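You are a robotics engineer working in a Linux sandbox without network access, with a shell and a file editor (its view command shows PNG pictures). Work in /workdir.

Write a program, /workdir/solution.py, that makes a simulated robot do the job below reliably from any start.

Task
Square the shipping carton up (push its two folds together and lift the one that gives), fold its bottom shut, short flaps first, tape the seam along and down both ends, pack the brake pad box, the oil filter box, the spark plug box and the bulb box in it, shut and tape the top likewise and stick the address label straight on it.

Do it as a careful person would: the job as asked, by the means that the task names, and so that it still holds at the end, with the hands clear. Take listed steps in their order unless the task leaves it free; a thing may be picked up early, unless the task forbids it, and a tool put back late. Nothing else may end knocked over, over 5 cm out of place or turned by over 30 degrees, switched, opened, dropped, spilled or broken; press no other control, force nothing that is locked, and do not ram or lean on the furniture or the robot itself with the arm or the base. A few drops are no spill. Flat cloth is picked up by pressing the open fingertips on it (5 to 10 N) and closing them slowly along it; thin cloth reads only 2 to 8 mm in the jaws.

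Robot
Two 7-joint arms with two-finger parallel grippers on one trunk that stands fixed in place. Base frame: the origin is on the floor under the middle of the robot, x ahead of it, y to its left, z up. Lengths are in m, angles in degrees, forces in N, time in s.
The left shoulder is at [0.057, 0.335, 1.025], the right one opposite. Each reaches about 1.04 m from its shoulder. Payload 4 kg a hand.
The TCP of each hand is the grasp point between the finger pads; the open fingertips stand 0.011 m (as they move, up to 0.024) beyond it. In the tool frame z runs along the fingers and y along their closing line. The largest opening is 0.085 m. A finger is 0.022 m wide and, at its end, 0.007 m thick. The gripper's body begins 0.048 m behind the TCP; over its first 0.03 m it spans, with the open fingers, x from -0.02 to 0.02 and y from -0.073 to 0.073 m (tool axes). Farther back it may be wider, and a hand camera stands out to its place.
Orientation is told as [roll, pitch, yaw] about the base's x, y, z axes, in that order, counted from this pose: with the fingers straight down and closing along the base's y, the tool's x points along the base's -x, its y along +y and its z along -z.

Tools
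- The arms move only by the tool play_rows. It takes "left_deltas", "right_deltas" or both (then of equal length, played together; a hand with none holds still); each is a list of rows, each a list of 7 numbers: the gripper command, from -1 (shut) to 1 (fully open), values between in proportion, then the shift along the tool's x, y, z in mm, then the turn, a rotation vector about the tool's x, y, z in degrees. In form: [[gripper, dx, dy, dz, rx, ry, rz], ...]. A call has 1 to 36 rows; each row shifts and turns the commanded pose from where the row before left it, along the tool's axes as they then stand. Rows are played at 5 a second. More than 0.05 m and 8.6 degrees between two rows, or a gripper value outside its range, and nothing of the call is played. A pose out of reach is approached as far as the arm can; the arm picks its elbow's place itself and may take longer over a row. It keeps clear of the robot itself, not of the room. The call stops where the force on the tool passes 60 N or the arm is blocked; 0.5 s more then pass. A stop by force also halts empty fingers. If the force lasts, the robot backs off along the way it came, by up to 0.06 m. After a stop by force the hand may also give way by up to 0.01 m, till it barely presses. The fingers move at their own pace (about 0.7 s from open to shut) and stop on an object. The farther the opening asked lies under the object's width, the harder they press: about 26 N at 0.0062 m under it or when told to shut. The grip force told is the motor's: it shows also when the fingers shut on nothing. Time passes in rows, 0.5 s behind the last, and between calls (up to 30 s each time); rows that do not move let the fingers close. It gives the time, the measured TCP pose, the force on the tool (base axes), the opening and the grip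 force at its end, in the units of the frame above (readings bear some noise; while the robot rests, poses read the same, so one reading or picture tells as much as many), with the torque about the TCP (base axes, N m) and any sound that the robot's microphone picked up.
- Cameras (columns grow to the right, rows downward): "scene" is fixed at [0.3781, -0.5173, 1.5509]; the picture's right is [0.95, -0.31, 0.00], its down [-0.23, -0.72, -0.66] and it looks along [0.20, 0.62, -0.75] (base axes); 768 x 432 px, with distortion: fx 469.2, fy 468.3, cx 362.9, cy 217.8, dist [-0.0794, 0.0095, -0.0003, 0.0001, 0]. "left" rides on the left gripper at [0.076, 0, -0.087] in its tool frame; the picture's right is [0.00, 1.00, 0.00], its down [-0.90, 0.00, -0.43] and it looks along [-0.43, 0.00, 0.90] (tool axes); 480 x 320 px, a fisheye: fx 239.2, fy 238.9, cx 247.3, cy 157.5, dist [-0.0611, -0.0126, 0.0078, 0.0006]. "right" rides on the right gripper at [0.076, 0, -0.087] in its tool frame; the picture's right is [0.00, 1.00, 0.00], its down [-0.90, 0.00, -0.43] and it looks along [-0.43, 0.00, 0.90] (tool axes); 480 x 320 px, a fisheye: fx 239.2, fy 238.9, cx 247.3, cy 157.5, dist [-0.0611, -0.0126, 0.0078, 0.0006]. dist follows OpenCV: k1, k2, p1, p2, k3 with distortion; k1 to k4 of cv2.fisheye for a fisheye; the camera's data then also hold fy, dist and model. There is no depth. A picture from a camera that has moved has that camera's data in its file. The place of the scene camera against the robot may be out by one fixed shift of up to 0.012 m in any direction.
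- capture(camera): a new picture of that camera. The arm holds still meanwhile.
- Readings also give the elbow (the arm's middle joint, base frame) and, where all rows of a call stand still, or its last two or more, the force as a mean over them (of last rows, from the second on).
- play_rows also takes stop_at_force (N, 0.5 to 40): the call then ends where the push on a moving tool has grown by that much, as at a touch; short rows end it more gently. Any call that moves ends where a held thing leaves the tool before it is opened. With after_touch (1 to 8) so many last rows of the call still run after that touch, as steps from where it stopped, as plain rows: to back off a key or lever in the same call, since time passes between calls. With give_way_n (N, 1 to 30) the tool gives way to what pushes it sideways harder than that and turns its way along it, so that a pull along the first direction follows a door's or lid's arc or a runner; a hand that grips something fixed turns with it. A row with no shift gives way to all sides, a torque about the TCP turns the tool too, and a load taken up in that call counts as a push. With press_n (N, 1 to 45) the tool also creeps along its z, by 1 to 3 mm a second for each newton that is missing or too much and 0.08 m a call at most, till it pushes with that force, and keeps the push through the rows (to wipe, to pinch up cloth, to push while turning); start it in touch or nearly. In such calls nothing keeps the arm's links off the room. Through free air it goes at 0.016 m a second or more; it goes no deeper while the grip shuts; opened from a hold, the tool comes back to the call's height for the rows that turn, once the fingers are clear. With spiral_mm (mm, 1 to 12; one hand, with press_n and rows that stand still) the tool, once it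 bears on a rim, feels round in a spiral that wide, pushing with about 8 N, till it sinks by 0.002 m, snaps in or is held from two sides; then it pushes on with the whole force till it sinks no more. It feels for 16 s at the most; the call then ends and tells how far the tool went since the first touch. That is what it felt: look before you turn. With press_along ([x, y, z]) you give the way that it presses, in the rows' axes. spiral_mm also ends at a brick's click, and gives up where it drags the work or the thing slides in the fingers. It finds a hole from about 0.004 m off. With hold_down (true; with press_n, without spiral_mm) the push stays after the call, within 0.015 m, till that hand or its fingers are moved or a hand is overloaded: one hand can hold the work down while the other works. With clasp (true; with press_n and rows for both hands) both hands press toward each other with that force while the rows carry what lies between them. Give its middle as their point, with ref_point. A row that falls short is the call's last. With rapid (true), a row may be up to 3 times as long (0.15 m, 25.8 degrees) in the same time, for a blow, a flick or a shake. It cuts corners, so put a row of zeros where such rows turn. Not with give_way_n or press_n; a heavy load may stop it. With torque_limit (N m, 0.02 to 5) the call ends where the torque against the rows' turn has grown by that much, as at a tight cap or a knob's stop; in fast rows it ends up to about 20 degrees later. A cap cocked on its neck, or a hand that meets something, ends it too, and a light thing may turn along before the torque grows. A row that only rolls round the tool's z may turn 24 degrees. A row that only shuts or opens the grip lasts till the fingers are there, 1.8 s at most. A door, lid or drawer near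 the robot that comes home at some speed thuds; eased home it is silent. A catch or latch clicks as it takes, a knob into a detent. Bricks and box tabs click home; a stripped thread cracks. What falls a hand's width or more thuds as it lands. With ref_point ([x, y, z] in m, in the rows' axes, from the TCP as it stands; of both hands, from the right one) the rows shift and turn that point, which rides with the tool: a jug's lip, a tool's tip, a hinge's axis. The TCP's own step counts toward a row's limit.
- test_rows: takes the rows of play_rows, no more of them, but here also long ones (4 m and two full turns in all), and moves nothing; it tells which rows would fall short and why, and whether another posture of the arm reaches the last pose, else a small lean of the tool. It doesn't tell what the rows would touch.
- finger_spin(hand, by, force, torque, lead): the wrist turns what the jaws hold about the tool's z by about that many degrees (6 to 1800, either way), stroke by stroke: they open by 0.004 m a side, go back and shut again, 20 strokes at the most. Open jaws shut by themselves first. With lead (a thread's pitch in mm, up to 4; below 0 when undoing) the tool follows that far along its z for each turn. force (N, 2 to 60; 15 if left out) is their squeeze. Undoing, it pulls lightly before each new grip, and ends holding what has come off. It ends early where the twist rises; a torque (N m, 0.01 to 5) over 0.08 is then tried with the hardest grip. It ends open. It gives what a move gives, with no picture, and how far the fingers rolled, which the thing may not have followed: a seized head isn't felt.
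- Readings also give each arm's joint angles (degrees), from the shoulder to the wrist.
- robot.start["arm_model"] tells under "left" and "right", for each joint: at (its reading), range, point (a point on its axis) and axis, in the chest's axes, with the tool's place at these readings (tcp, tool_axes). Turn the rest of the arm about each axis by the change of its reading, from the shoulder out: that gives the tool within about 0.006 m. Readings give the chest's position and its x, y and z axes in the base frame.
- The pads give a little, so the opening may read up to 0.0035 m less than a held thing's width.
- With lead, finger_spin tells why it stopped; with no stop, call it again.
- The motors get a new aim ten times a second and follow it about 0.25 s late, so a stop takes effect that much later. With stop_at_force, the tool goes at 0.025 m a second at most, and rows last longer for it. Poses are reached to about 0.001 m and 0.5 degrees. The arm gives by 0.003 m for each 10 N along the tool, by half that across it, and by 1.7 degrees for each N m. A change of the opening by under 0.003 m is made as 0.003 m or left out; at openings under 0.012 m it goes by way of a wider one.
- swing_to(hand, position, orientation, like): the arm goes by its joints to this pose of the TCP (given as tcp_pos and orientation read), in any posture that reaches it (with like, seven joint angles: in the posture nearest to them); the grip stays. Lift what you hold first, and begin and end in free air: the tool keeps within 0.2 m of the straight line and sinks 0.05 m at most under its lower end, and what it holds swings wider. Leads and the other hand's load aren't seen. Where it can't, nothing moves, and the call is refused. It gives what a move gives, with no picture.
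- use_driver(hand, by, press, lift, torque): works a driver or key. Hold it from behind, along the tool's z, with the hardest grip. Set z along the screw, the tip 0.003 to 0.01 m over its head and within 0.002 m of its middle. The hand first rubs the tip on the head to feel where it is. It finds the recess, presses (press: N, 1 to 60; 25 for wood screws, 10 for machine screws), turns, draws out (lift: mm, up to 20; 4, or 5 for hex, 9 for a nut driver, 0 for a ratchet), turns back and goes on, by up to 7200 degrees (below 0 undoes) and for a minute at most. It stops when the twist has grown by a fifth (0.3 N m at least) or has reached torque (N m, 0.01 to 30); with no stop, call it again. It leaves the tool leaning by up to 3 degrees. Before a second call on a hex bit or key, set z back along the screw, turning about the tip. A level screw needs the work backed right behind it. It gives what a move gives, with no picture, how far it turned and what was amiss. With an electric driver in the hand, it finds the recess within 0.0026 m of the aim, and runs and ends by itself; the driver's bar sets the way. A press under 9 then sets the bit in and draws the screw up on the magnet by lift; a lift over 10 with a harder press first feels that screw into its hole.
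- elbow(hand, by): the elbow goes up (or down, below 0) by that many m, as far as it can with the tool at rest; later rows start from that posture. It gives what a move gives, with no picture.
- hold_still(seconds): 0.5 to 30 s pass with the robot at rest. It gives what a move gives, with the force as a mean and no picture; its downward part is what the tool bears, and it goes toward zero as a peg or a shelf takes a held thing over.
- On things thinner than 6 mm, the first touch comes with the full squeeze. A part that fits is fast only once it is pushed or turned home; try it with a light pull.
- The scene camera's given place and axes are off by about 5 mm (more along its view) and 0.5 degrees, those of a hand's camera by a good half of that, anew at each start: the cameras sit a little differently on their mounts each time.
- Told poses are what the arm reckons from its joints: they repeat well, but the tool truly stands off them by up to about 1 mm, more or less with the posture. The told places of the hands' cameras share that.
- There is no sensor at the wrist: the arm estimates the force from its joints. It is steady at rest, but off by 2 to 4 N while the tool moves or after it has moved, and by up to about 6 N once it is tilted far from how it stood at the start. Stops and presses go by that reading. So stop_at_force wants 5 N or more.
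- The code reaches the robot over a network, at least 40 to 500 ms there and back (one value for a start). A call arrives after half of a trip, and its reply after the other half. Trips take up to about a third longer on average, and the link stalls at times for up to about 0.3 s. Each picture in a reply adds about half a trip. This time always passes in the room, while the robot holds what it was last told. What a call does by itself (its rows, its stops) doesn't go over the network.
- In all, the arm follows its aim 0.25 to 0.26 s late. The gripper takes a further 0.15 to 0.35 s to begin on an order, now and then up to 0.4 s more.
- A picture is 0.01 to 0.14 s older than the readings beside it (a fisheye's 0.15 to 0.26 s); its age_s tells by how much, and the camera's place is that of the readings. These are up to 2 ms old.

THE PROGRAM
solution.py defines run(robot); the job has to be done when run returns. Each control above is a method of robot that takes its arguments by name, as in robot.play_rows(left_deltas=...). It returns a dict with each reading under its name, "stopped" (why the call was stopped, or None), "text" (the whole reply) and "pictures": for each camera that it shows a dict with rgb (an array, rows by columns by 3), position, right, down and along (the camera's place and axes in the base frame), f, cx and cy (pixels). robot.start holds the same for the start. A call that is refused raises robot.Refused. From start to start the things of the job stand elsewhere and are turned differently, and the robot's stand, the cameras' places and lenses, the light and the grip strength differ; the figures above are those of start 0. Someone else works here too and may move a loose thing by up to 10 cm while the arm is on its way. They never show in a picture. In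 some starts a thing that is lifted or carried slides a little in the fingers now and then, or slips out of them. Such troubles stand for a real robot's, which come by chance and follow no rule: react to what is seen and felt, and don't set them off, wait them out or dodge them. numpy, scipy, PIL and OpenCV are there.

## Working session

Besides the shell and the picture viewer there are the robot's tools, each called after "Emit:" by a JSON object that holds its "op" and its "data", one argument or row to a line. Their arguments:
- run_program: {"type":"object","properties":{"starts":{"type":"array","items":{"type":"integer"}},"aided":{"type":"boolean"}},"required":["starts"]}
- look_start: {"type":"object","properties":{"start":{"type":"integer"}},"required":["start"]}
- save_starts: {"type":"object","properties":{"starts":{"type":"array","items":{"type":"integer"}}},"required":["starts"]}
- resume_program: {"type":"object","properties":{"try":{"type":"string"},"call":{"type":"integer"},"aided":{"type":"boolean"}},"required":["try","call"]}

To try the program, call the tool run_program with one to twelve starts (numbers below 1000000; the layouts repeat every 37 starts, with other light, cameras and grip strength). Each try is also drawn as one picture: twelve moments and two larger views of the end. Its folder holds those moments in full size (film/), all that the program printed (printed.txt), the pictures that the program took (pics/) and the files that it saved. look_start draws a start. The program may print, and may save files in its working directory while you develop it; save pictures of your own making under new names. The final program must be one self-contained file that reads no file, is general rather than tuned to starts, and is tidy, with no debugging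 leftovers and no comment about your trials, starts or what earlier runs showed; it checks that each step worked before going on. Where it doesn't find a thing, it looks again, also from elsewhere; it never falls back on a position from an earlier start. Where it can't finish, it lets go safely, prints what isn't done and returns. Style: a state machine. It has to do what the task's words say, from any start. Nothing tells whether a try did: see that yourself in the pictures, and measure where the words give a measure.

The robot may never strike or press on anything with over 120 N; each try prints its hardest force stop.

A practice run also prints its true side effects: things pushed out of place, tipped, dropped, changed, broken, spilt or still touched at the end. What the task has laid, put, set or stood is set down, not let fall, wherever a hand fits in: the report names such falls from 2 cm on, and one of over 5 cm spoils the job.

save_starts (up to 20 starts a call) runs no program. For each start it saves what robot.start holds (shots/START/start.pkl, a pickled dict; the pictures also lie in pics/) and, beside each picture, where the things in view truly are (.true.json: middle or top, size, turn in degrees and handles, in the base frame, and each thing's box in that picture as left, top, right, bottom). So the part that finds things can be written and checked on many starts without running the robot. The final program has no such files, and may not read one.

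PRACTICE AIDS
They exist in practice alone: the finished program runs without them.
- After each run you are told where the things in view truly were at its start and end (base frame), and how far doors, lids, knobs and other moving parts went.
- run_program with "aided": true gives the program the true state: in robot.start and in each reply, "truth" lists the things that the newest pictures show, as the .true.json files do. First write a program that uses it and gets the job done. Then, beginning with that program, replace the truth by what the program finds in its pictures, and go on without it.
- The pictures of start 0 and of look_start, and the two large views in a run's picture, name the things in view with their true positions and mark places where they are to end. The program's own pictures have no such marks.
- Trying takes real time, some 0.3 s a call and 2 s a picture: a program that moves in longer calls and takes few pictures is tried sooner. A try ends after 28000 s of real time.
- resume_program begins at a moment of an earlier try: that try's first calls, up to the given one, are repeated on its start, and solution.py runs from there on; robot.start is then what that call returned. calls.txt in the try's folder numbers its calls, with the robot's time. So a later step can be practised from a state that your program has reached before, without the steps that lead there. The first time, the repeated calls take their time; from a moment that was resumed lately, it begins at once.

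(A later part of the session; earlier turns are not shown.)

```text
truly, at the start (base frame, m): brake pad box middle [0.514, 0.213, 0.755], turned -60.0 degrees; shipping carton inside top [0.563, 0.014, 0.818], turned -90.0 degrees; oil filter box middle [0.531, 0.355, 0.764], turned -93.0 degrees; spark plug box middle [0.62, 0.167, 0.753], turned 16.0 degrees; bulb box middle [0.617, 0.294, 0.759], turned -67.0 degrees; address label middle [0.763, 0.235, 0.815], turned -98.0 degrees; shipping carton back bottom flap middle [0.518, -0.136, 0.751], turned to 0.0 degrees (shut 90.0, open 0.0); shipping carton front bottom flap middle [0.519, 0.014, 0.742], turned to 0.0 degrees (shut 90.0, open 0.0); shipping carton left bottom flap middle [0.523, 0.049, 0.748], turned to 0.0 degrees (shut 90.0, open 0.0); shipping carton right bottom flap middle [0.522, -0.171, 0.744], turned to -0.0 degrees (shut 90.0, open 0.0)
truly, at the end (base frame, m): shipping carton middle [0.619, -0.114, 0.79], turned -91.0 degrees; address label middle [0.581, -0.116, 0.84], turned 179.0 degrees; shipping carton front top flap middle [0.581, -0.113, 0.838], turned to 90.3 degrees (shut 90.0, open 0.0); shipping carton back top flap middle [0.504, -0.112, 0.838], turned to 90.2 degrees (shut 90.0, open 0.0); shipping carton left top flap middle [0.544, -0.039, 0.834], turned to 90.0 degrees (shut 90.0, open 0.0); shipping carton right top flap middle [0.541, -0.186, 0.834], turned to 90.0 degrees (shut 90.0, open 0.0); shipping carton back wall middle [0.466, -0.111, 0.79], turned to 90.2 degrees (shut 90.0, open 0.0); shipping carton left wall middle [0.544, -0.001, 0.79], turned to 89.8 degrees (shut 90.0, open 0.0); shipping carton right wall middle [0.541, -0.224, 0.79], turned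 to 89.8 degrees (shut 90.0, open 0.0); red tape gun middle [0.64, -0.429, 0.769], turned -19.0 degrees; label feeder middle [0.753, 0.235, 0.777], turned -99.0 degrees; green work shorts middle [0.951, -0.116, 0.77], its own corners (two of the hem, then the upper outer ends) [[0.902, -0.107, 0.741], [0.906, -0.218, 0.741], [1.024, -0.239, 0.744], [1.048, -0.098, 0.743]], the middle of its top edge [0.974, -0.196, 0.741], 19% lying open
truly, parts that move: shipping carton back bottom flap turns from 90 (shut) to 0 (open) degrees: 0 at the start, 0 to 90.3 on the way, 90 at the end; shipping carton front bottom flap turns from 90 (shut) to 0 (open) degrees: 0 at the start, 0 to 90.3 on the way, 90 at the end; shipping carton left bottom flap turns from 90 (shut) to 0 (open) degrees: 0 at the start, 0 to 104.4 on the way, 89.7 at the end; shipping carton right bottom flap turns from 90 (shut) to 0 (open) degrees: -0 at the start, -0 to 93.2 on the way, 89.7 at the end; shipping carton right top flap turns from 90 (shut) to 0 (open) degrees: -0 at the start, -0 to 95.4 on the way, 90 at the end; shipping carton back wall turns from 90 (shut) to 0 (open) degrees: 178 at the start, 47.4 to 178 on the way, 90.2 at the end; shipping carton back top flap turns from 90 (shut) to 0 (open) degrees: 0 at the start, -2.2 to 90.3 on the way, 90.2 at the end; shipping carton left wall turns from 90 (shut) to 0 (open) degrees: 2 at the start, 2 to 132.6 on the way, 89.8 at the end

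start 165: the program ran to its end; ended at 821 s after 410 calls; force stops 0; side effects: none; picture: runs/082_start165/film.png
truly, at the start (base frame, m): brake pad box middle [0.486, 0.294, 0.755], turned -82.0 degrees; shipping carton inside top [0.544, 0.125, 0.818], turned -89.0 degrees; oil filter box middle [0.538, 0.4, 0.764], turned -90.0 degrees; spark plug box middle [0.618, 0.328, 0.753], turned -128.0 degrees; bulb box middle [0.618, 0.432, 0.759], turned -69.0 degrees; address label middle [0.765, 0.344, 0.815], turned -69.0 degrees; shipping carton back bottom flap middle [0.504, -0.026, 0.751], turned to 0.0 degrees (shut 90.0, open 0.0); shipping carton right bottom flap middle [0.508, -0.061, 0.744], turned to -0.0 degrees (shut 90.0, open 0.0); shipping carton front bottom flap middle [0.5, 0.124, 0.742], turned to 0.0 degrees (shut 90.0, open 0.0); shipping carton left bottom flap middle [0.503, 0.159, 0.748], turned to 0.0 degrees (shut 90.0, open 0.0); shipping carton back wall middle [0.59, -0.024, 0.751], turned to 178.0 degrees (shut 90.0, open 0.0); shipping carton right wall middle [0.591, -0.06, 0.744], turned to 2.0 degrees (shut 90.0, open 0.0); shipping carton left wall middle [0.586, 0.161, 0.748], turned to 2.0 degrees (shut 90.0, open 0.0); shipping carton back top flap middle [0.676, -0.022, 0.751], turned to 0.0 degrees (shut 90.0, open 0.0); shipping carton right top flap middle [0.673, -0.058, 0.744], turned to -0.0 degrees (shut 90.0, open 0.0); shipping carton front top flap middle [0.673, 0.127, 0.742], turned to 0.0 degrees (shut 90.0, open 0.0)
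truly, at the end (base frame, m): shipping carton middle [0.622, 0.03, 0.79], turned -91.0 degrees; address label middle [0.584, 0.026, 0.84], turned 179.0 degrees; shipping carton front top flap middle [0.584, 0.03, 0.838], turned to 90.3 degrees (shut 90.0, open 0.0); shipping carton back top flap middle [0.507, 0.031, 0.838], turned to 90.2 degrees (shut 90.0, open 0.0); shipping carton right top flap middle [0.545, -0.043, 0.834], turned to 90.0 degrees (shut 90.0, open 0.0); shipping carton left top flap middle [0.547, 0.104, 0.834], turned to 90.0 degrees (shut 90.0, open 0.0); shipping carton back wall middle [0.469, 0.031, 0.79], turned to 90.2 degrees (shut 90.0, open 0.0); shipping carton right wall middle [0.544, -0.081, 0.79], turned to 89.8 degrees (shut 90.0, open 0.0); shipping carton left wall middle [0.547, 0.142, 0.79], turned to 89.8 degrees (shut 90.0, open 0.0); red tape gun middle [0.712, -0.256, 0.769], turned 14.0 degrees; label feeder middle [0.755, 0.34, 0.777], turned -69.0 degrees; green work shorts middle [0.951, -0.016, 0.77], its own corners (two of the hem, then the upper outer ends) [[0.902, -0.007, 0.741], [0.906, -0.118, 0.741], [1.024, -0.139, 0.744], [1.048, 0.002, 0.743]], the middle of its top edge [0.974, -0.096, 0.741], 19% lying open
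truly, parts that move: shipping carton back bottom flap turns from 90 (shut) to 0 (open) degrees: 0 at the start, 0 to 90.3 on the way, 90 at the end; shipping carton right bottom flap turns from 90 (shut) to 0 (open) degrees: -0 at the start, -0 to 94.3 on the way, 89.7 at the end; shipping carton front bottom flap turns from 90 (shut) to 0 (open) degrees: 0 at the start, 0 to 90.3 on the way, 90 at the end; shipping carton left bottom flap turns from 90 (shut) to 0 (open) degrees: 0 at the start, 0 to 105.3 on the way, 89.7 at the end; shipping carton back wall turns from 90 (shut) to 0 (open) degrees: 178 at the start, 47.2 to 178 on the way, 90.2 at the end; shipping carton right wall turns from 90 (shut) to 0 (open) degrees: 2 at the start, 2 to 132.8 on the way, 89.8 at the end; shipping carton left wall turns from 90 (shut) to 0 (open) degrees: 2 at the start, 2 to 132.8 on the way, 89.8 at the end; shipping carton back top flap turns from 90 (shut) to 0 (open) degrees: 0 at the start, -1.5 to 90.3 on the way, 90.2 at the end

start 166: the program ran to its end; ended at 983 s after 424 calls; force stops 0; side effects: none; picture: runs/082_start166/film.png
truly, at the start (base frame, m): brake pad box middle [0.513, 0.201, 0.755], turned -81.0 degrees; shipping carton inside top [0.522, -0.007, 0.818], turned -91.0 degrees; oil filter box middle [0.539, 0.326, 0.764], turned -100.0 degrees; spark plug box middle [0.607, 0.196, 0.753], turned -68.0 degrees; bulb box middle [0.618, 0.354, 0.759], turned -82.0 degrees; address label middle [0.78, 0.266, 0.815], turned -82.0 degrees; shipping carton front bottom flap middle [0.477, -0.007, 0.742], turned to 0.0 degrees (shut 90.0, open 0.0); shipping carton left bottom flap middle [0.482, 0.028, 0.748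], turned to 0.0 degrees (shut 90.0, open 0.0); shipping carton back bottom flap middle [0.476, -0.157, 0.751], turned to 0.0 degrees (shut 90.0, open 0.0); shipping carton right bottom flap middle [0.48, -0.192, 0.744], turned to -0.0 degrees (shut 90.0, open 0.0); shipping carton left wall middle [0.564, 0.028, 0.748], turned to 2.0 degrees (shut 90.0, open 0.0); shipping carton back wall middle [0.562, -0.157, 0.751], turned to 178.0 degrees (shut 90.0, open 0.0); shipping carton left top flap middle [0.647, 0.027, 0.748], turned to 0.0 degrees (shut 90.0, open 0.0); shipping carton front top flap middle [0.65, -0.008, 0.742], turned to 0.0 degrees (shut 90.0, open 0.0); shipping carton back top flap middle [0.649, -0.158, 0.751], turned to 0.0 degrees (shut 90.0, open 0.0); label feeder middle [0.783, 0.266, 0.777], turned -82.0 degrees
truly, at the end (base frame, m): shipping carton middle [0.621, -0.115, 0.79], turned -91.0 degrees; address label middle [0.584, -0.118, 0.84], turned 180.0 degrees; shipping carton front top flap middle [0.582, -0.115, 0.838], turned to 90.3 degrees (shut 90.0, open 0.0); shipping carton back top flap middle [0.505, -0.114, 0.838], turned to 90.2 degrees (shut 90.0, open 0.0); shipping carton right top flap middle [0.543, -0.188, 0.834], turned to 90.0 degrees (shut 90.0, open 0.0); shipping carton left top flap middle [0.545, -0.041, 0.834], turned to 90.0 degrees (shut 90.0, open 0.0); shipping carton back wall middle [0.467, -0.113, 0.79], turned to 90.2 degrees (shut 90.0, open 0.0); shipping carton right wall middle [0.542, -0.226, 0.79], turned to 89.8 degrees (shut 90.0, open 0.0); red tape gun middle [0.674, -0.438, 0.769], turned -8.0 degrees; green work shorts middle [0.951, -0.116, 0.77], its own corners (two of the hem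, then the upper outer ends) [[0.902, -0.107, 0.741], [0.906, -0.218, 0.741], [1.024, -0.239, 0.744], [1.048, -0.098, 0.743]], the middle of its top edge [0.974, -0.196, 0.741], 19% lying open
truly, parts that move: shipping carton front bottom flap turns from 90 (shut) to 0 (open) degrees: 0 at the start, 0 to 90.3 on the way, 90 at the end; shipping carton left bottom flap turns from 90 (shut) to 0 (open) degrees: 0 at the start, 0 to 105.4 on the way, 89.7 at the end; shipping carton back bottom flap turns from 90 (shut) to 0 (open) degrees: 0 at the start, 0 to 90.3 on the way, 90 at the end; shipping carton right bottom flap turns from 90 (shut) to 0 (open) degrees: -0 at the start, -0 to 95.7 on the way, 89.7 at the end; shipping carton left wall turns from 90 (shut) to 0 (open) degrees: 2 at the start, 2 to 133.4 on the way, 89.8 at the end; shipping carton back wall turns from 90 (shut) to 0 (open) degrees: 178 at the start, 46.6 to 178 on the way, 90.2 at the end; shipping carton left top flap turns from 90 (shut) to 0 (open) degrees: 0 at the start, 0 to 109.9 on the way, 90 at the end; shipping carton front top flap turns from 90 (shut) to 0 (open) degrees: 0 at the start, -0.6 to 90.4 on the way, 90.3 at the end

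start 167: the program ran to its end; ended at 892 s after 415 calls; force stops 0; side effects: none; picture: runs/082_start167/film.png
truly, at the start (base frame, m): brake pad box middle [0.503, 0.234, 0.755], turned 28.0 degrees; shipping carton inside top [0.527, -0.018, 0.818], turned -88.0 degrees; oil filter box middle [0.524, 0.348, 0.764], turned -110.0 degrees; spark plug box middle [0.599, 0.185, 0.753], turned -106.0 degrees; bulb box middle [0.606, 0.337, 0.759], turned -71.0 degrees; address label middle [0.768, 0.211, 0.815], turned -117.0 degrees; shipping carton back wall middle [0.575, -0.166, 0.751], turned to 178.0 degrees (shut 90.0, open 0.0); shipping carton back bottom flap middle [0.489, -0.17, 0.751], turned to 0.0 degrees (shut 90.0, open 0.0); shipping carton front bottom flap middle [0.482, -0.02, 0.742], turned to 0.0 degrees (shut 90.0, open 0.0); shipping carton left wall middle [0.567, 0.019, 0.748], turned to 2.0 degrees (shut 90.0, open 0.0); shipping carton left bottom flap middle [0.485, 0.015, 0.748], turned to 0.0 degrees (shut 90.0, open 0.0); shipping carton right wall middle [0.577, -0.201, 0.744], turned to 2.0 degrees (shut 90.0, open 0.0); shipping carton right bottom flap middle [0.494, -0.204, 0.744], turned to -0.0 degrees (shut 90.0, open 0.0); shipping carton back top flap middle [0.661, -0.162, 0.751], turned to 0.0 degrees (shut 90.0, open 0.0); shipping carton front top flap middle [0.655, -0.012, 0.742], turned to 0.0 degrees (shut 90.0, open 0.0); shipping carton left top flap middle [0.65, 0.022, 0.748], turned to 0.0 degrees (shut 90.0, open 0.0)
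truly, at the end (base frame, m): shipping carton middle [0.619, -0.074, 0.79], turned -91.0 degrees; address label middle [0.585, -0.076, 0.84], turned 180.0 degrees; shipping carton front top flap middle [0.581, -0.074, 0.838], turned to 90.3 degrees (shut 90.0, open 0.0); shipping carton back top flap middle [0.504, -0.073, 0.838], turned to 90.2 degrees (shut 90.0, open 0.0); shipping carton left top flap middle [0.543, 0.0, 0.834], turned to 90.0 degrees (shut 90.0, open 0.0); shipping carton right top flap middle [0.541, -0.147, 0.834], turned to 90.0 degrees (shut 90.0, open 0.0); shipping carton back wall middle [0.466, -0.073, 0.79], turned to 90.3 degrees (shut 90.0, open 0.0); shipping carton right wall middle [0.541, -0.185, 0.79], turned to 89.7 degrees (shut 90.0, open 0.0); red tape gun middle [0.711, -0.347, 0.769], turned 10.0 degrees; label feeder middle [0.758, 0.215, 0.777], turned -117.0 degrees; green work shorts middle [0.951, -0.115, 0.77], its own corners (two of the hem, then the upper outer ends) [[0.902, -0.106, 0.741], [0.906, -0.218, 0.741], [1.024, -0.239, 0.744], [1.048, -0.098, 0.743]], the middle of its top edge [0.974, -0.196, 0.741], 19% lying open
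truly, parts that move: shipping carton back wall turns from 90 (shut) to 0 (open) degrees: 178 at the start, 47.5 to 178 on the way, 90.3 at the end; shipping carton back bottom flap turns from 90 (shut) to 0 (open) degrees: 0 at the start, 0 to 90.3 on the way, 90 at the end; shipping carton front bottom flap turns from 90 (shut) to 0 (open) degrees: 0 at the start, 0 to 90.3 on the way, 90 at the end; shipping carton left wall turns from 90 (shut) to 0 (open) degrees: 2 at the start, 2 to 132.5 on the way, 89.7 at the end; shipping carton left bottom flap turns from 90 (shut) to 0 (open) degrees: 0 at the start, 0 to 104.7 on the way, 89.7 at the end; shipping carton right wall turns from 90 (shut) to 0 (open) degrees: 2 at the start, 2 to 132.5 on the way, 89.7 at the end; shipping carton right bottom flap turns from 90 (shut) to 0 (open) degrees: -0 at the start, -0 to 95.7 on the way, 89.7 at the end; shipping carton back top flap turns from 90 (shut) to 0 (open) degrees: 0 at the start, -0.9 to 90.3 on the way, 90.2 at the end

start 168: the program ran to its end; ended at 842 s after 412 calls; force stops 0; side effects: none; picture: runs/082_start168/film.png
truly, at the start (base frame, m): brake pad box middle [0.517, 0.218, 0.755], turned -17.0 degrees; shipping carton inside top [0.528, 0.032, 0.818], turned -82.0 degrees; oil filter box middle [0.506, 0.334, 0.764], turned -95.0 degrees; spark plug box middle [0.609, 0.237, 0.753], turned -83.0 degrees; bulb box middle [0.6, 0.368, 0.759], turned -89.0 degrees; address label middle [0.784, 0.194, 0.815], turned -96.0 degrees; shipping carton front bottom flap middle [0.484, 0.025, 0.742], turned to 0.0 degrees (shut 90.0, open 0.0); shipping carton left bottom flap middle [0.483, 0.061, 0.748], turned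 to 0.0 degrees (shut 90.0, open 0.0); shipping carton back bottom flap middle [0.506, -0.123, 0.751], turned to 0.0 degrees (shut 90.0, open 0.0); shipping carton right bottom flap middle [0.515, -0.157, 0.744], turned to -0.0 degrees (shut 90.0, open 0.0); shipping carton left wall middle [0.565, 0.073, 0.748], turned to 2.0 degrees (shut 90.0, open 0.0); shipping carton back wall middle [0.592, -0.11, 0.751], turned to 178.0 degrees (shut 90.0, open 0.0); shipping carton right wall middle [0.597, -0.145, 0.744], turned to 2.0 degrees (shut 90.0, open 0.0); shipping carton left top flap middle [0.646, 0.085, 0.748], turned to 0.0 degrees (shut 90.0, open 0.0); shipping carton front top flap middle [0.655, 0.05, 0.742], turned to 0.0 degrees (shut 90.0, open 0.0); shipping carton back top flap middle [0.677, -0.098, 0.751], turned to 0.0 degrees (shut 90.0, open 0.0)
truly, at the end (base frame, m): shipping carton middle [0.621, -0.089, 0.79], turned -90.0 degrees; address label middle [0.584, -0.092, 0.84], turned 179.0 degrees; shipping carton front top flap middle [0.582, -0.089, 0.838], turned to 90.3 degrees (shut 90.0, open 0.0); shipping carton back top flap middle [0.505, -0.088, 0.838], turned to 90.2 degrees (shut 90.0, open 0.0); shipping carton right top flap middle [0.543, -0.162, 0.834], turned to 90.0 degrees (shut 90.0, open 0.0); shipping carton left top flap middle [0.544, -0.015, 0.834], turned to 90.0 degrees (shut 90.0, open 0.0); shipping carton back wall middle [0.467, -0.088, 0.79], turned to 90.1 degrees (shut 90.0, open 0.0); shipping carton right wall middle [0.543, -0.2, 0.79], turned to 89.9 degrees (shut 90.0, open 0.0); shipping carton left wall middle [0.544, 0.023, 0.79], turned to 89.9 degrees (shut 90.0, open 0.0); red tape gun middle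 [0.719, -0.37, 0.769], turned 8.0 degrees; label feeder middle [0.773, 0.194, 0.777], turned -96.0 degrees; green work shorts middle [0.951, -0.116, 0.77], its own corners (two of the hem, then the upper outer ends) [[0.902, -0.107, 0.741], [0.906, -0.218, 0.741], [1.024, -0.239, 0.744], [1.048, -0.098, 0.743]], the middle of its top edge [0.974, -0.196, 0.741], 19% lying open
truly, parts that move: shipping carton front bottom flap turns from 90 (shut) to 0 (open) degrees: 0 at the start, 0 to 90.3 on the way, 90 at the end; shipping carton left bottom flap turns from 90 (shut) to 0 (open) degrees: 0 at the start, 0 to 105 on the way, 89.7 at the end; shipping carton back bottom flap turns from 90 (shut) to 0 (open) degrees: 0 at the start, 0 to 90.3 on the way, 90 at the end; shipping carton right bottom flap turns from 90 (shut) to 0 (open) degrees: -0 at the start, -0 to 93 on the way, 89.7 at the end; shipping carton left wall turns from 90 (shut) to 0 (open) degrees: 2 at the start, 2 to 132.8 on the way, 89.9 at the end; shipping carton back wall turns from 90 (shut) to 0 (open) degrees: 178 at the start, 47.2 to 178 on the way, 90.1 at the end; shipping carton right wall turns from 90 (shut) to 0 (open) degrees: 2 at the start, 2 to 132.9 on the way, 89.9 at the end; shipping carton left top flap turns from 90 (shut) to 0 (open) degrees: 0 at the start, 0 to 111.2 on the way, 90 at the end

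start 169: the program ran to its end; ended at 853 s after 421 calls; force stops 0; side effects: none; picture: runs/082_start169/film.png
truly, at the start (base frame, m): shipping carton middle [0.566, 0.05, 0.742], turned -88.0 degrees; brake pad box middle [0.493, 0.21, 0.755], turned 176.0 degrees; shipping carton inside top [0.524, 0.048, 0.818], turned -88.0 degrees; oil filter box middle [0.501, 0.377, 0.764], turned -83.0 degrees; spark plug box middle [0.618, 0.226, 0.753], turned 116.0 degrees; bulb box middle [0.61, 0.362, 0.759], turned -80.0 degrees; address label middle [0.771, 0.314, 0.815], turned -92.0 degrees; shipping carton back bottom flap middle [0.484, -0.103, 0.751], turned to 0.0 degrees (shut 90.0, open 0.0); shipping carton front bottom flap middle [0.479, 0.047, 0.742], turned to 0.0 degrees (shut 90.0, open 0.0); shipping carton left bottom flap middle [0.482, 0.082, 0.748], turned to 0.0 degrees (shut 90.0, open 0.0); shipping carton right bottom flap middle [0.489, -0.138, 0.744], turned to -0.0 degrees (shut 90.0, open 0.0); shipping carton back wall middle [0.57, -0.1, 0.751], turned to 178.0 degrees (shut 90.0, open 0.0); shipping carton left wall middle [0.565, 0.085, 0.748], turned to 2.0 degrees (shut 90.0, open 0.0); shipping carton right wall middle [0.571, -0.136, 0.744], turned to 2.0 degrees (shut 90.0, open 0.0); shipping carton back top flap middle [0.657, -0.098, 0.751], turned to 0.0 degrees (shut 90.0, open 0.0); shipping carton left top flap middle [0.647, 0.087, 0.748], turned to 0.0 degrees (shut 90.0, open 0.0)
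truly, at the end (base frame, m): shipping carton middle [0.62, -0.061, 0.79], turned -91.0 degrees; address label middle [0.582, -0.063, 0.84], turned 178.0 degrees; shipping carton front top flap middle [0.582, -0.06, 0.838], turned to 90.3 degrees (shut 90.0, open 0.0); shipping carton back top flap middle [0.504, -0.06, 0.838], turned to 90.2 degrees (shut 90.0, open 0.0); shipping carton right top flap middle [0.542, -0.134, 0.834], turned to 90.0 degrees (shut 90.0, open 0.0); shipping carton left top flap middle [0.544, 0.014, 0.834], turned to 90.0 degrees (shut 90.0, open 0.0); shipping carton back wall middle [0.466, -0.059, 0.79], turned to 90.2 degrees (shut 90.0, open 0.0); shipping carton right wall middle [0.542, -0.172, 0.79], turned to 89.8 degrees (shut 90.0, open 0.0); shipping carton left wall middle [0.544, 0.052, 0.79], turned to 89.8 degrees (shut 90.0, open 0.0); red tape gun middle [0.665, -0.357, 0.769], turned -17.0 degrees; green work shorts middle [0.951, -0.066, 0.77], its own corners (two of the hem, then the upper outer ends) [[0.902, -0.057, 0.741], [0.906, -0.168, 0.741], [1.024, -0.189, 0.744], [1.048, -0.048, 0.743]], the middle of its top edge [0.974, -0.146, 0.741], 19% lying open
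truly, parts that move: shipping carton back bottom flap turns from 90 (shut) to 0 (open) degrees: 0 at the start, 0 to 90.3 on the way, 90 at the end; shipping carton front bottom flap turns from 90 (shut) to 0 (open) degrees: 0 at the start, 0 to 90.3 on the way, 90 at the end; shipping carton left bottom flap turns from 90 (shut) to 0 (open) degrees: 0 at the start, 0 to 104.9 on the way, 89.7 at the end; shipping carton right bottom flap turns from 90 (shut) to 0 (open) degrees: -0 at the start, -0 to 95 on the way, 89.7 at the end; shipping carton back wall turns from 90 (shut) to 0 (open) degrees: 178 at the start, 47.4 to 178 on the way, 90.2 at the end; shipping carton left wall turns from 90 (shut) to 0 (open) degrees: 2 at the start, 2 to 132.6 on the way, 89.8 at the end; shipping carton right wall turns from 90 (shut) to 0 (open) degrees: 2 at the start, 2 to 132.6 on the way, 89.8 at the end; shipping carton back top flap turns from 90 (shut) to 0 (open) degrees: 0 at the start, -0.9 to 90.3 on the way, 90.2 at the end

start 170: the program ran to its end; ended at 951 s after 436 calls; force stops 0; side effects: none; picture: runs/082_start170/film.png
truly, at the start (base frame, m): brake pad box middle [0.507, 0.211, 0.755], turned -8.0 degrees; shipping carton inside top [0.525, 0.024, 0.818], turned -94.0 degrees; oil filter box middle [0.498, 0.314, 0.764], turned -93.0 degrees; spark plug box middle [0.604, 0.233, 0.753], turned -99.0 degrees; bulb box middle [0.598, 0.335, 0.759], turned -71.0 degrees; address label middle [0.742, 0.234, 0.815], turned -74.0 degrees; shipping carton back bottom flap middle [0.469, -0.122, 0.751], turned to 0.0 degrees (shut 90.0, open 0.0); shipping carton right bottom flap middle [0.47, -0.158, 0.744], turned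 to -0.0 degrees (shut 90.0, open 0.0); shipping carton back wall middle [0.555, -0.129, 0.751], turned to 178.0 degrees (shut 90.0, open 0.0); shipping carton front bottom flap middle [0.48, 0.027, 0.742], turned to 0.0 degrees (shut 90.0, open 0.0); shipping carton right wall middle [0.552, -0.164, 0.744], turned to 2.0 degrees (shut 90.0, open 0.0); shipping carton left bottom flap middle [0.487, 0.062, 0.748], turned to 0.0 degrees (shut 90.0, open 0.0); shipping carton left wall middle [0.569, 0.055, 0.748], turned to 2.0 degrees (shut 90.0, open 0.0); shipping carton back top flap middle [0.641, -0.136, 0.751], turned to 0.0 degrees (shut 90.0, open 0.0); shipping carton right top flap middle [0.634, -0.17, 0.744], turned to -0.0 degrees (shut 90.0, open 0.0); shipping carton front top flap middle [0.653, 0.014, 0.742], turned to 0.0 degrees (shut 90.0, open 0.0)
truly, at the end (base frame, m): shipping carton middle [0.62, -0.063, 0.79], turned -91.0 degrees; address label middle [0.583, -0.065, 0.84], turned 179.0 degrees; shipping carton front top flap middle [0.582, -0.063, 0.838], turned to 90.3 degrees (shut 90.0, open 0.0); shipping carton back top flap middle [0.504, -0.062, 0.838], turned to 90.2 degrees (shut 90.0, open 0.0); shipping carton right top flap middle [0.542, -0.136, 0.834], turned to 90.0 degrees (shut 90.0, open 0.0); shipping carton left top flap middle [0.544, 0.011, 0.834], turned to 90.0 degrees (shut 90.0, open 0.0); shipping carton back wall middle [0.466, -0.062, 0.79], turned to 90.2 degrees (shut 90.0, open 0.0); shipping carton right wall middle [0.542, -0.174, 0.79], turned to 89.8 degrees (shut 90.0, open 0.0); shipping carton left wall middle [0.544, 0.049, 0.79], turned to 89.8 degrees (shut 90.0, open 0.0); red tape gun middle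 [0.647, -0.354, 0.769], turned 13.0 degrees; label feeder middle [0.734, 0.233, 0.777], turned -75.0 degrees
truly, parts that move: shipping carton back bottom flap turns from 90 (shut) to 0 (open) degrees: 0 at the start, 0 to 90.3 on the way, 90 at the end; shipping carton right bottom flap turns from 90 (shut) to 0 (open) degrees: -0 at the start, -0 to 94.9 on the way, 89.7 at the end; shipping carton back wall turns from 90 (shut) to 0 (open) degrees: 178 at the start, 47.2 to 178 on the way, 90.2 at the end; shipping carton front bottom flap turns from 90 (shut) to 0 (open) degrees: 0 at the start, 0 to 90.3 on the way, 90 at the end; shipping carton right wall turns from 90 (shut) to 0 (open) degrees: 2 at the start, 2 to 132.8 on the way, 89.8 at the end; shipping carton left bottom flap turns from 90 (shut) to 0 (open) degrees: 0 at the start, 0 to 104.8 on the way, 89.7 at the end; shipping carton left wall turns from 90 (shut) to 0 (open) degrees: 2 at the start, 2 to 132.8 on the way, 89.8 at the end; shipping carton back top flap turns from 90 (shut) to 0 (open) degrees: 0 at the start, -0.9 to 90.3 on the way, 90.2 at the end

start 171: the program ran to its end; ended at 868 s after 419 calls; force stops 0; side effects: none; picture: runs/082_start171/film.png
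truly, at the start (base frame, m): brake pad box middle [0.51, 0.225, 0.755], turned -71.0 degrees; shipping carton inside top [0.552, 0.035, 0.818], turned -83.0 degrees; oil filter box middle [0.521, 0.328, 0.764], turned -102.0 degrees; spark plug box middle [0.612, 0.243, 0.753], turned 149.0 degrees; bulb box middle [0.618, 0.375, 0.759], turned -69.0 degrees; address label middle [0.742, 0.256, 0.815], turned -79.0 degrees; shipping carton back bottom flap middle [0.527, -0.119, 0.751], turned to 0.0 degrees (shut 90.0, open 0.0); shipping carton front bottom flap middle [0.508, 0.03, 0.742], turned to 0.0 degrees (shut 90.0, open 0.0); shipping carton left bottom flap middle [0.508, 0.065, 0.748], turned to 0.0 degrees (shut 90.0, open 0.0)
truly, at the end (base frame, m): shipping carton middle [0.621, -0.067, 0.79], turned -91.0 degrees; address label middle [0.585, -0.071, 0.84], turned 179.0 degrees; shipping carton front top flap middle [0.583, -0.067, 0.838], turned to 90.3 degrees (shut 90.0, open 0.0); shipping carton back top flap middle [0.505, -0.066, 0.838], turned to 90.2 degrees (shut 90.0, open 0.0); shipping carton right top flap middle [0.543, -0.14, 0.834], turned to 90.0 degrees (shut 90.0, open 0.0); shipping carton left top flap middle [0.545, 0.007, 0.834], turned to 90.0 degrees (shut 90.0, open 0.0); shipping carton back wall middle [0.467, -0.066, 0.79], turned to 90.2 degrees (shut 90.0, open 0.0); shipping carton right wall middle [0.543, -0.178, 0.79], turned to 89.8 degrees (shut 90.0, open 0.0); shipping carton left wall middle [0.545, 0.045, 0.79], turned to 89.8 degrees (shut 90.0, open 0.0); red tape gun middle [0.668, -0.38, 0.769], turned 22.0 degrees; label feeder middle [0.732, 0.253, 0.777], turned -80.0 degrees; green work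 shorts middle [0.951, -0.116, 0.77], its own corners (two of the hem, then the upper outer ends) [[0.902, -0.107, 0.741], [0.906, -0.218, 0.741], [1.024, -0.239, 0.744], [1.048, -0.098, 0.743]], the middle of its top edge [0.974, -0.196, 0.741], 19% lying open
truly, parts that move: shipping carton back bottom flap turns from 90 (shut) to 0 (open) degrees: 0 at the start, 0 to 90.3 on the way, 90 at the end; shipping carton front bottom flap turns from 90 (shut) to 0 (open) degrees: 0 at the start, 0 to 90.3 on the way, 90 at the end; shipping carton left bottom flap turns from 90 (shut) to 0 (open) degrees: 0 at the start, 0 to 104.5 on the way, 89.7 at the end; shipping carton left top flap turns from 90 (shut) to 0 (open) degrees: 0 at the start, 0 to 107.1 on the way, 90 at the end; shipping carton left wall turns from 90 (shut) to 0 (open) degrees: 2 at the start, 2 to 133.2 on the way, 89.8 at the end; shipping carton front top flap turns from 90 (shut) to 0 (open) degrees: 0 at the start, -0.8 to 90.3 on the way, 90.3 at the end; shipping carton back top flap turns from 90 (shut) to 0 (open) degrees: 0 at the start, -1.6 to 90.3 on the way, 90.2 at the end; shipping carton back wall turns from 90 (shut) to 0 (open) degrees: 178 at the start, 46.8 to 178 on the way, 90.2 at the end

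start 172: the program ran to its end; ended at 872 s after 434 calls; force stops 0; side effects: none; picture: runs/082_start172/film.png
truly, at the start (base frame, m): brake pad box middle [0.5, 0.23, 0.755], turned -72.0 degrees; shipping carton inside top [0.572, 0.01, 0.818], turned -90.0 degrees; oil filter box middle [0.512, 0.354, 0.764], turned -104.0 degrees; spark plug box middle [0.615, 0.208, 0.753], turned -68.0 degrees; bulb box middle [0.612, 0.356, 0.759], turned -95.0 degrees; address label middle [0.725, 0.218, 0.815], turned -100.0 degrees; shipping carton back bottom flap middle [0.528, -0.14, 0.751], turned to 0.0 degrees (shut 90.0, open 0.0); shipping carton right bottom flap middle [0.532, -0.175, 0.744], turned to -0.0 degrees (shut 90.0, open 0.0); shipping carton front bottom flap middle [0.528, 0.01, 0.742], turned to 0.0 degrees (shut 90.0, open 0.0); shipping carton left bottom flap middle [0.532, 0.045, 0.748], turned to 0.0 degrees (shut 90.0, open 0.0); shipping carton back wall middle [0.614, -0.14, 0.751], turned to 178.0 degrees (shut 90.0, open 0.0); shipping carton right wall middle [0.614, -0.175, 0.744], turned to 2.0 degrees (shut 90.0, open 0.0); shipping carton left wall middle [0.615, 0.045, 0.748], turned to 2.0 degrees (shut 90.0, open 0.0); shipping carton back top flap middle [0.701, -0.14, 0.751], turned to 0.0 degrees (shut 90.0, open 0.0); shipping carton right top flap middle [0.697, -0.175, 0.744], turned to -0.0 degrees (shut 90.0, open 0.0); shipping carton front top flap middle [0.701, 0.01, 0.742], turned to 0.0 degrees (shut 90.0, open 0.0)
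truly, at the end (base frame, m): shipping carton middle [0.622, -0.094, 0.79], turned -90.0 degrees; address label middle [0.585, -0.098, 0.84], turned 180.0 degrees; shipping carton front top flap middle [0.584, -0.094, 0.838], turned to 90.3 degrees (shut 90.0, open 0.0); shipping carton back top flap middle [0.507, -0.094, 0.838], turned to 90.2 degrees (shut 90.0, open 0.0); shipping carton right top flap middle [0.545, -0.168, 0.834], turned to 90.0 degrees (shut 90.0, open 0.0); shipping carton left top flap middle [0.546, -0.02, 0.834], turned to 90.0 degrees (shut 90.0, open 0.0); shipping carton back wall middle [0.469, -0.094, 0.79], turned to 90.1 degrees (shut 90.0, open 0.0); shipping carton right wall middle [0.545, -0.206, 0.79], turned to 89.9 degrees (shut 90.0, open 0.0); red tape gun middle [0.67, -0.396, 0.769], turned -18.0 degrees; label feeder middle [0.715, 0.219, 0.777], turned -100.0 degrees; green work shorts middle [0.951, -0.116, 0.77], its own corners (two of the hem, then the upper outer ends) [[0.902, -0.107, 0.741], [0.906, -0.218, 0.741], [1.024, -0.239, 0.744], [1.048, -0.098, 0.743]], the middle of its top edge [0.974, -0.196, 0.741], 19% lying open
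truly, parts that move: shipping carton back bottom flap turns from 90 (shut) to 0 (open) degrees: 0 at the start, 0 to 90.3 on the way, 90 at the end; shipping carton right bottom flap turns from 90 (shut) to 0 (open) degrees: -0 at the start, -0 to 95.4 on the way, 89.7 at the end; shipping carton front bottom flap turns from 90 (shut) to 0 (open) degrees: 0 at the start, 0 to 90.3 on the way, 90 at the end; shipping carton left bottom flap turns from 90 (shut) to 0 (open) degrees: 0 at the start, 0 to 104.7 on the way, 89.7 at the end; shipping carton back wall turns from 90 (shut) to 0 (open) degrees: 178 at the start, 46.7 to 178 on the way, 90.1 at the end; shipping carton right wall turns from 90 (shut) to 0 (open) degrees: 2 at the start, 2 to 133.3 on the way, 89.9 at the end; shipping carton left wall turns from 90 (shut) to 0 (open) degrees: 2 at the start, 2 to 133.3 on the way, 89.9 at the end; shipping carton back top flap turns from 90 (shut) to 0 (open) degrees: 0 at the start, -1.5 to 90.3 on the way, 90.2 at the end
```

```bash
cd /workdir && ls && cat chk.py && cat final.sh && wc solution.py && ls -d */082* 082* 2>/dev/null
```

```text
chk.py
crop.py
d1.txt
d2.txt
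d3.txt
dev.py
dry.py
dryeyes.py
e1.py
ed.py
ends.py
exp
fin.py
final.sh
geo.py
gl.py
gl2.sh
gl3.py
gunlog.py
last.sh
layouts.json
lg.py
mk.py
mk.sh
mont.py
old
pics
rep.py
runs
shots
solution.py
src
start0
t.py
t1.py
t10.pkl
t10.py
t11.py
t12.py
t13.py
t14.py
t15.py
t16.py
t17.py
t18.py
t19.py
t2.py
t20.py
t21.pkl
t21.py
t22.py
t23.py
t24.py
t25.py
t26.py
t27.py
t28.py
t29.py
t3.py
t30.py
t31.py
t32.py
t33.py
t34.py
t35.py
t36.py
t37.py
t38.py
t39.py
t4.py
t40.py
t41.py
t42.py
t43.py
t44.py
t45.py
t5.py
t6.py
t7.py
t8.py
t9.py
tbox.py
things.py
tl.py
v
x.py
x_bdrop.py
x_drop.py
# chk.py RUN... : for unaided tries, both ends of both seams, the contents and the label
from dev import *
ims=[]
for run in sys.argv[1:]:
    F=sorted(glob.glob('runs/%s/pics/*.png'%run)); J=[json.load(open(f.replace('.png','.json'))) for f in F]
    ends=[i for i,d in enumerate(J) if abs(abs(d['along'][1])-0.682)<0.02 and abs(d['along'][2]+0.731)<0.02 and min(abs(d['position'][2]-z) for z in (0.94,1.0143))<0.008]
    # the packed carton: the last picture that shows all four colours
    last=None
    for i in range(ends[-1],0,-1):
        if 'left' not in F[i]: continue
        v=View(pic(F[i]),View(pic([f for f in F if 'left' in f][0])).grey)
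        if all(grow(v.coloured(c),-1)[60:260,140:360].sum()>40 for c in ('green','yellow')) and J[i]['position'][2]>1.1: last=i; break
    print(run,len(ends),[F[i][-13:] for i in ends],F[last][-13:])
    for i in ends[:2]+[last,last+1]+ends[-2:]+[len(F)-1]:
        im=pic(F[i])['rgb']; im=im[30:250,125:365] if i not in (last,last+1) else im[40:240,135:355]
        im=cv2.resize(im,(240,220)); cv2.putText(im,'%s %s'%(run[9:],F[i].split('/')[-1][:-4]),(3,12),0,0.45,(0,255,255)); ims.append(im)
tile(ims,7)
cat src/base.py src/kin.py src/arms.py src/paths.py src/grips.py src/cam.py src/shapes.py src/fits.py src/eyes.py src/job.py > solution.py
python3 -c "import solution" && awk 'length>120{print FNR": "length}' solution.py; wc solution.py; rm -rf __pycache__
 1777 10765 86818 solution.py
runs/082_start161
runs/082_start162
runs/082_start163
runs/082_start164
runs/082_start165
runs/082_start166
runs/082_start167
runs/082_start168
runs/082_start169
runs/082_start170
runs/082_start171
runs/082_start172
```

```bash
cd /workdir && cat old/src_082/{base,kin,arms,paths,grips,cam,shapes,fits,eyes,job}.py | cmp - solution.py && echo same; python3 chk.py 082_start161 082_start162 082_start163 082_start164 082_start165 082_start166 && cp v/a.png v/c082a.png && python3 chk.py 082_start167 082_start168 082_start169 082_start170 082_start171 082_start172 && cp v/a.png v/c082b.png
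```

```text
same
082_start161 4 ['/192_left.png', '193_right.png', '/435_left.png', '436_right.png'] /326_left.png
082_start162 4 ['/184_left.png', '185_right.png', '/441_left.png', '442_right.png'] /332_left.png
082_start163 4 ['/183_left.png', '184_right.png', '/424_left.png', '425_right.png'] /315_left.png
082_start164 4 ['/194_left.png', '195_right.png', '/432_left.png', '433_right.png'] /324_left.png
082_start165 4 ['/185_left.png', '186_right.png', '/428_left.png', '429_right.png'] /319_left.png
082_start166 4 ['/193_left.png', '194_right.png', '/442_left.png', '443_right.png'] /330_left.png
082_start167 4 ['/196_left.png', '197_right.png', '/435_left.png', '436_right.png'] /325_left.png
082_start168 4 ['/192_left.png', '193_right.png', '/433_left.png', '434_right.png'] /323_left.png
082_start169 4 ['/199_left.png', '200_right.png', '/439_left.png', '440_right.png'] /330_left.png
082_start170 4 ['/197_left.png', '199_right.png', '/458_left.png', '459_right.png'] /346_left.png
082_start171 4 ['/200_left.png', '201_right.png', '/443_left.png', '444_right.png'] /333_left.png
082_start172 4 ['/192_left.png', '193_right.png', '/452_left.png', '453_right.png'] /346_left.png
```

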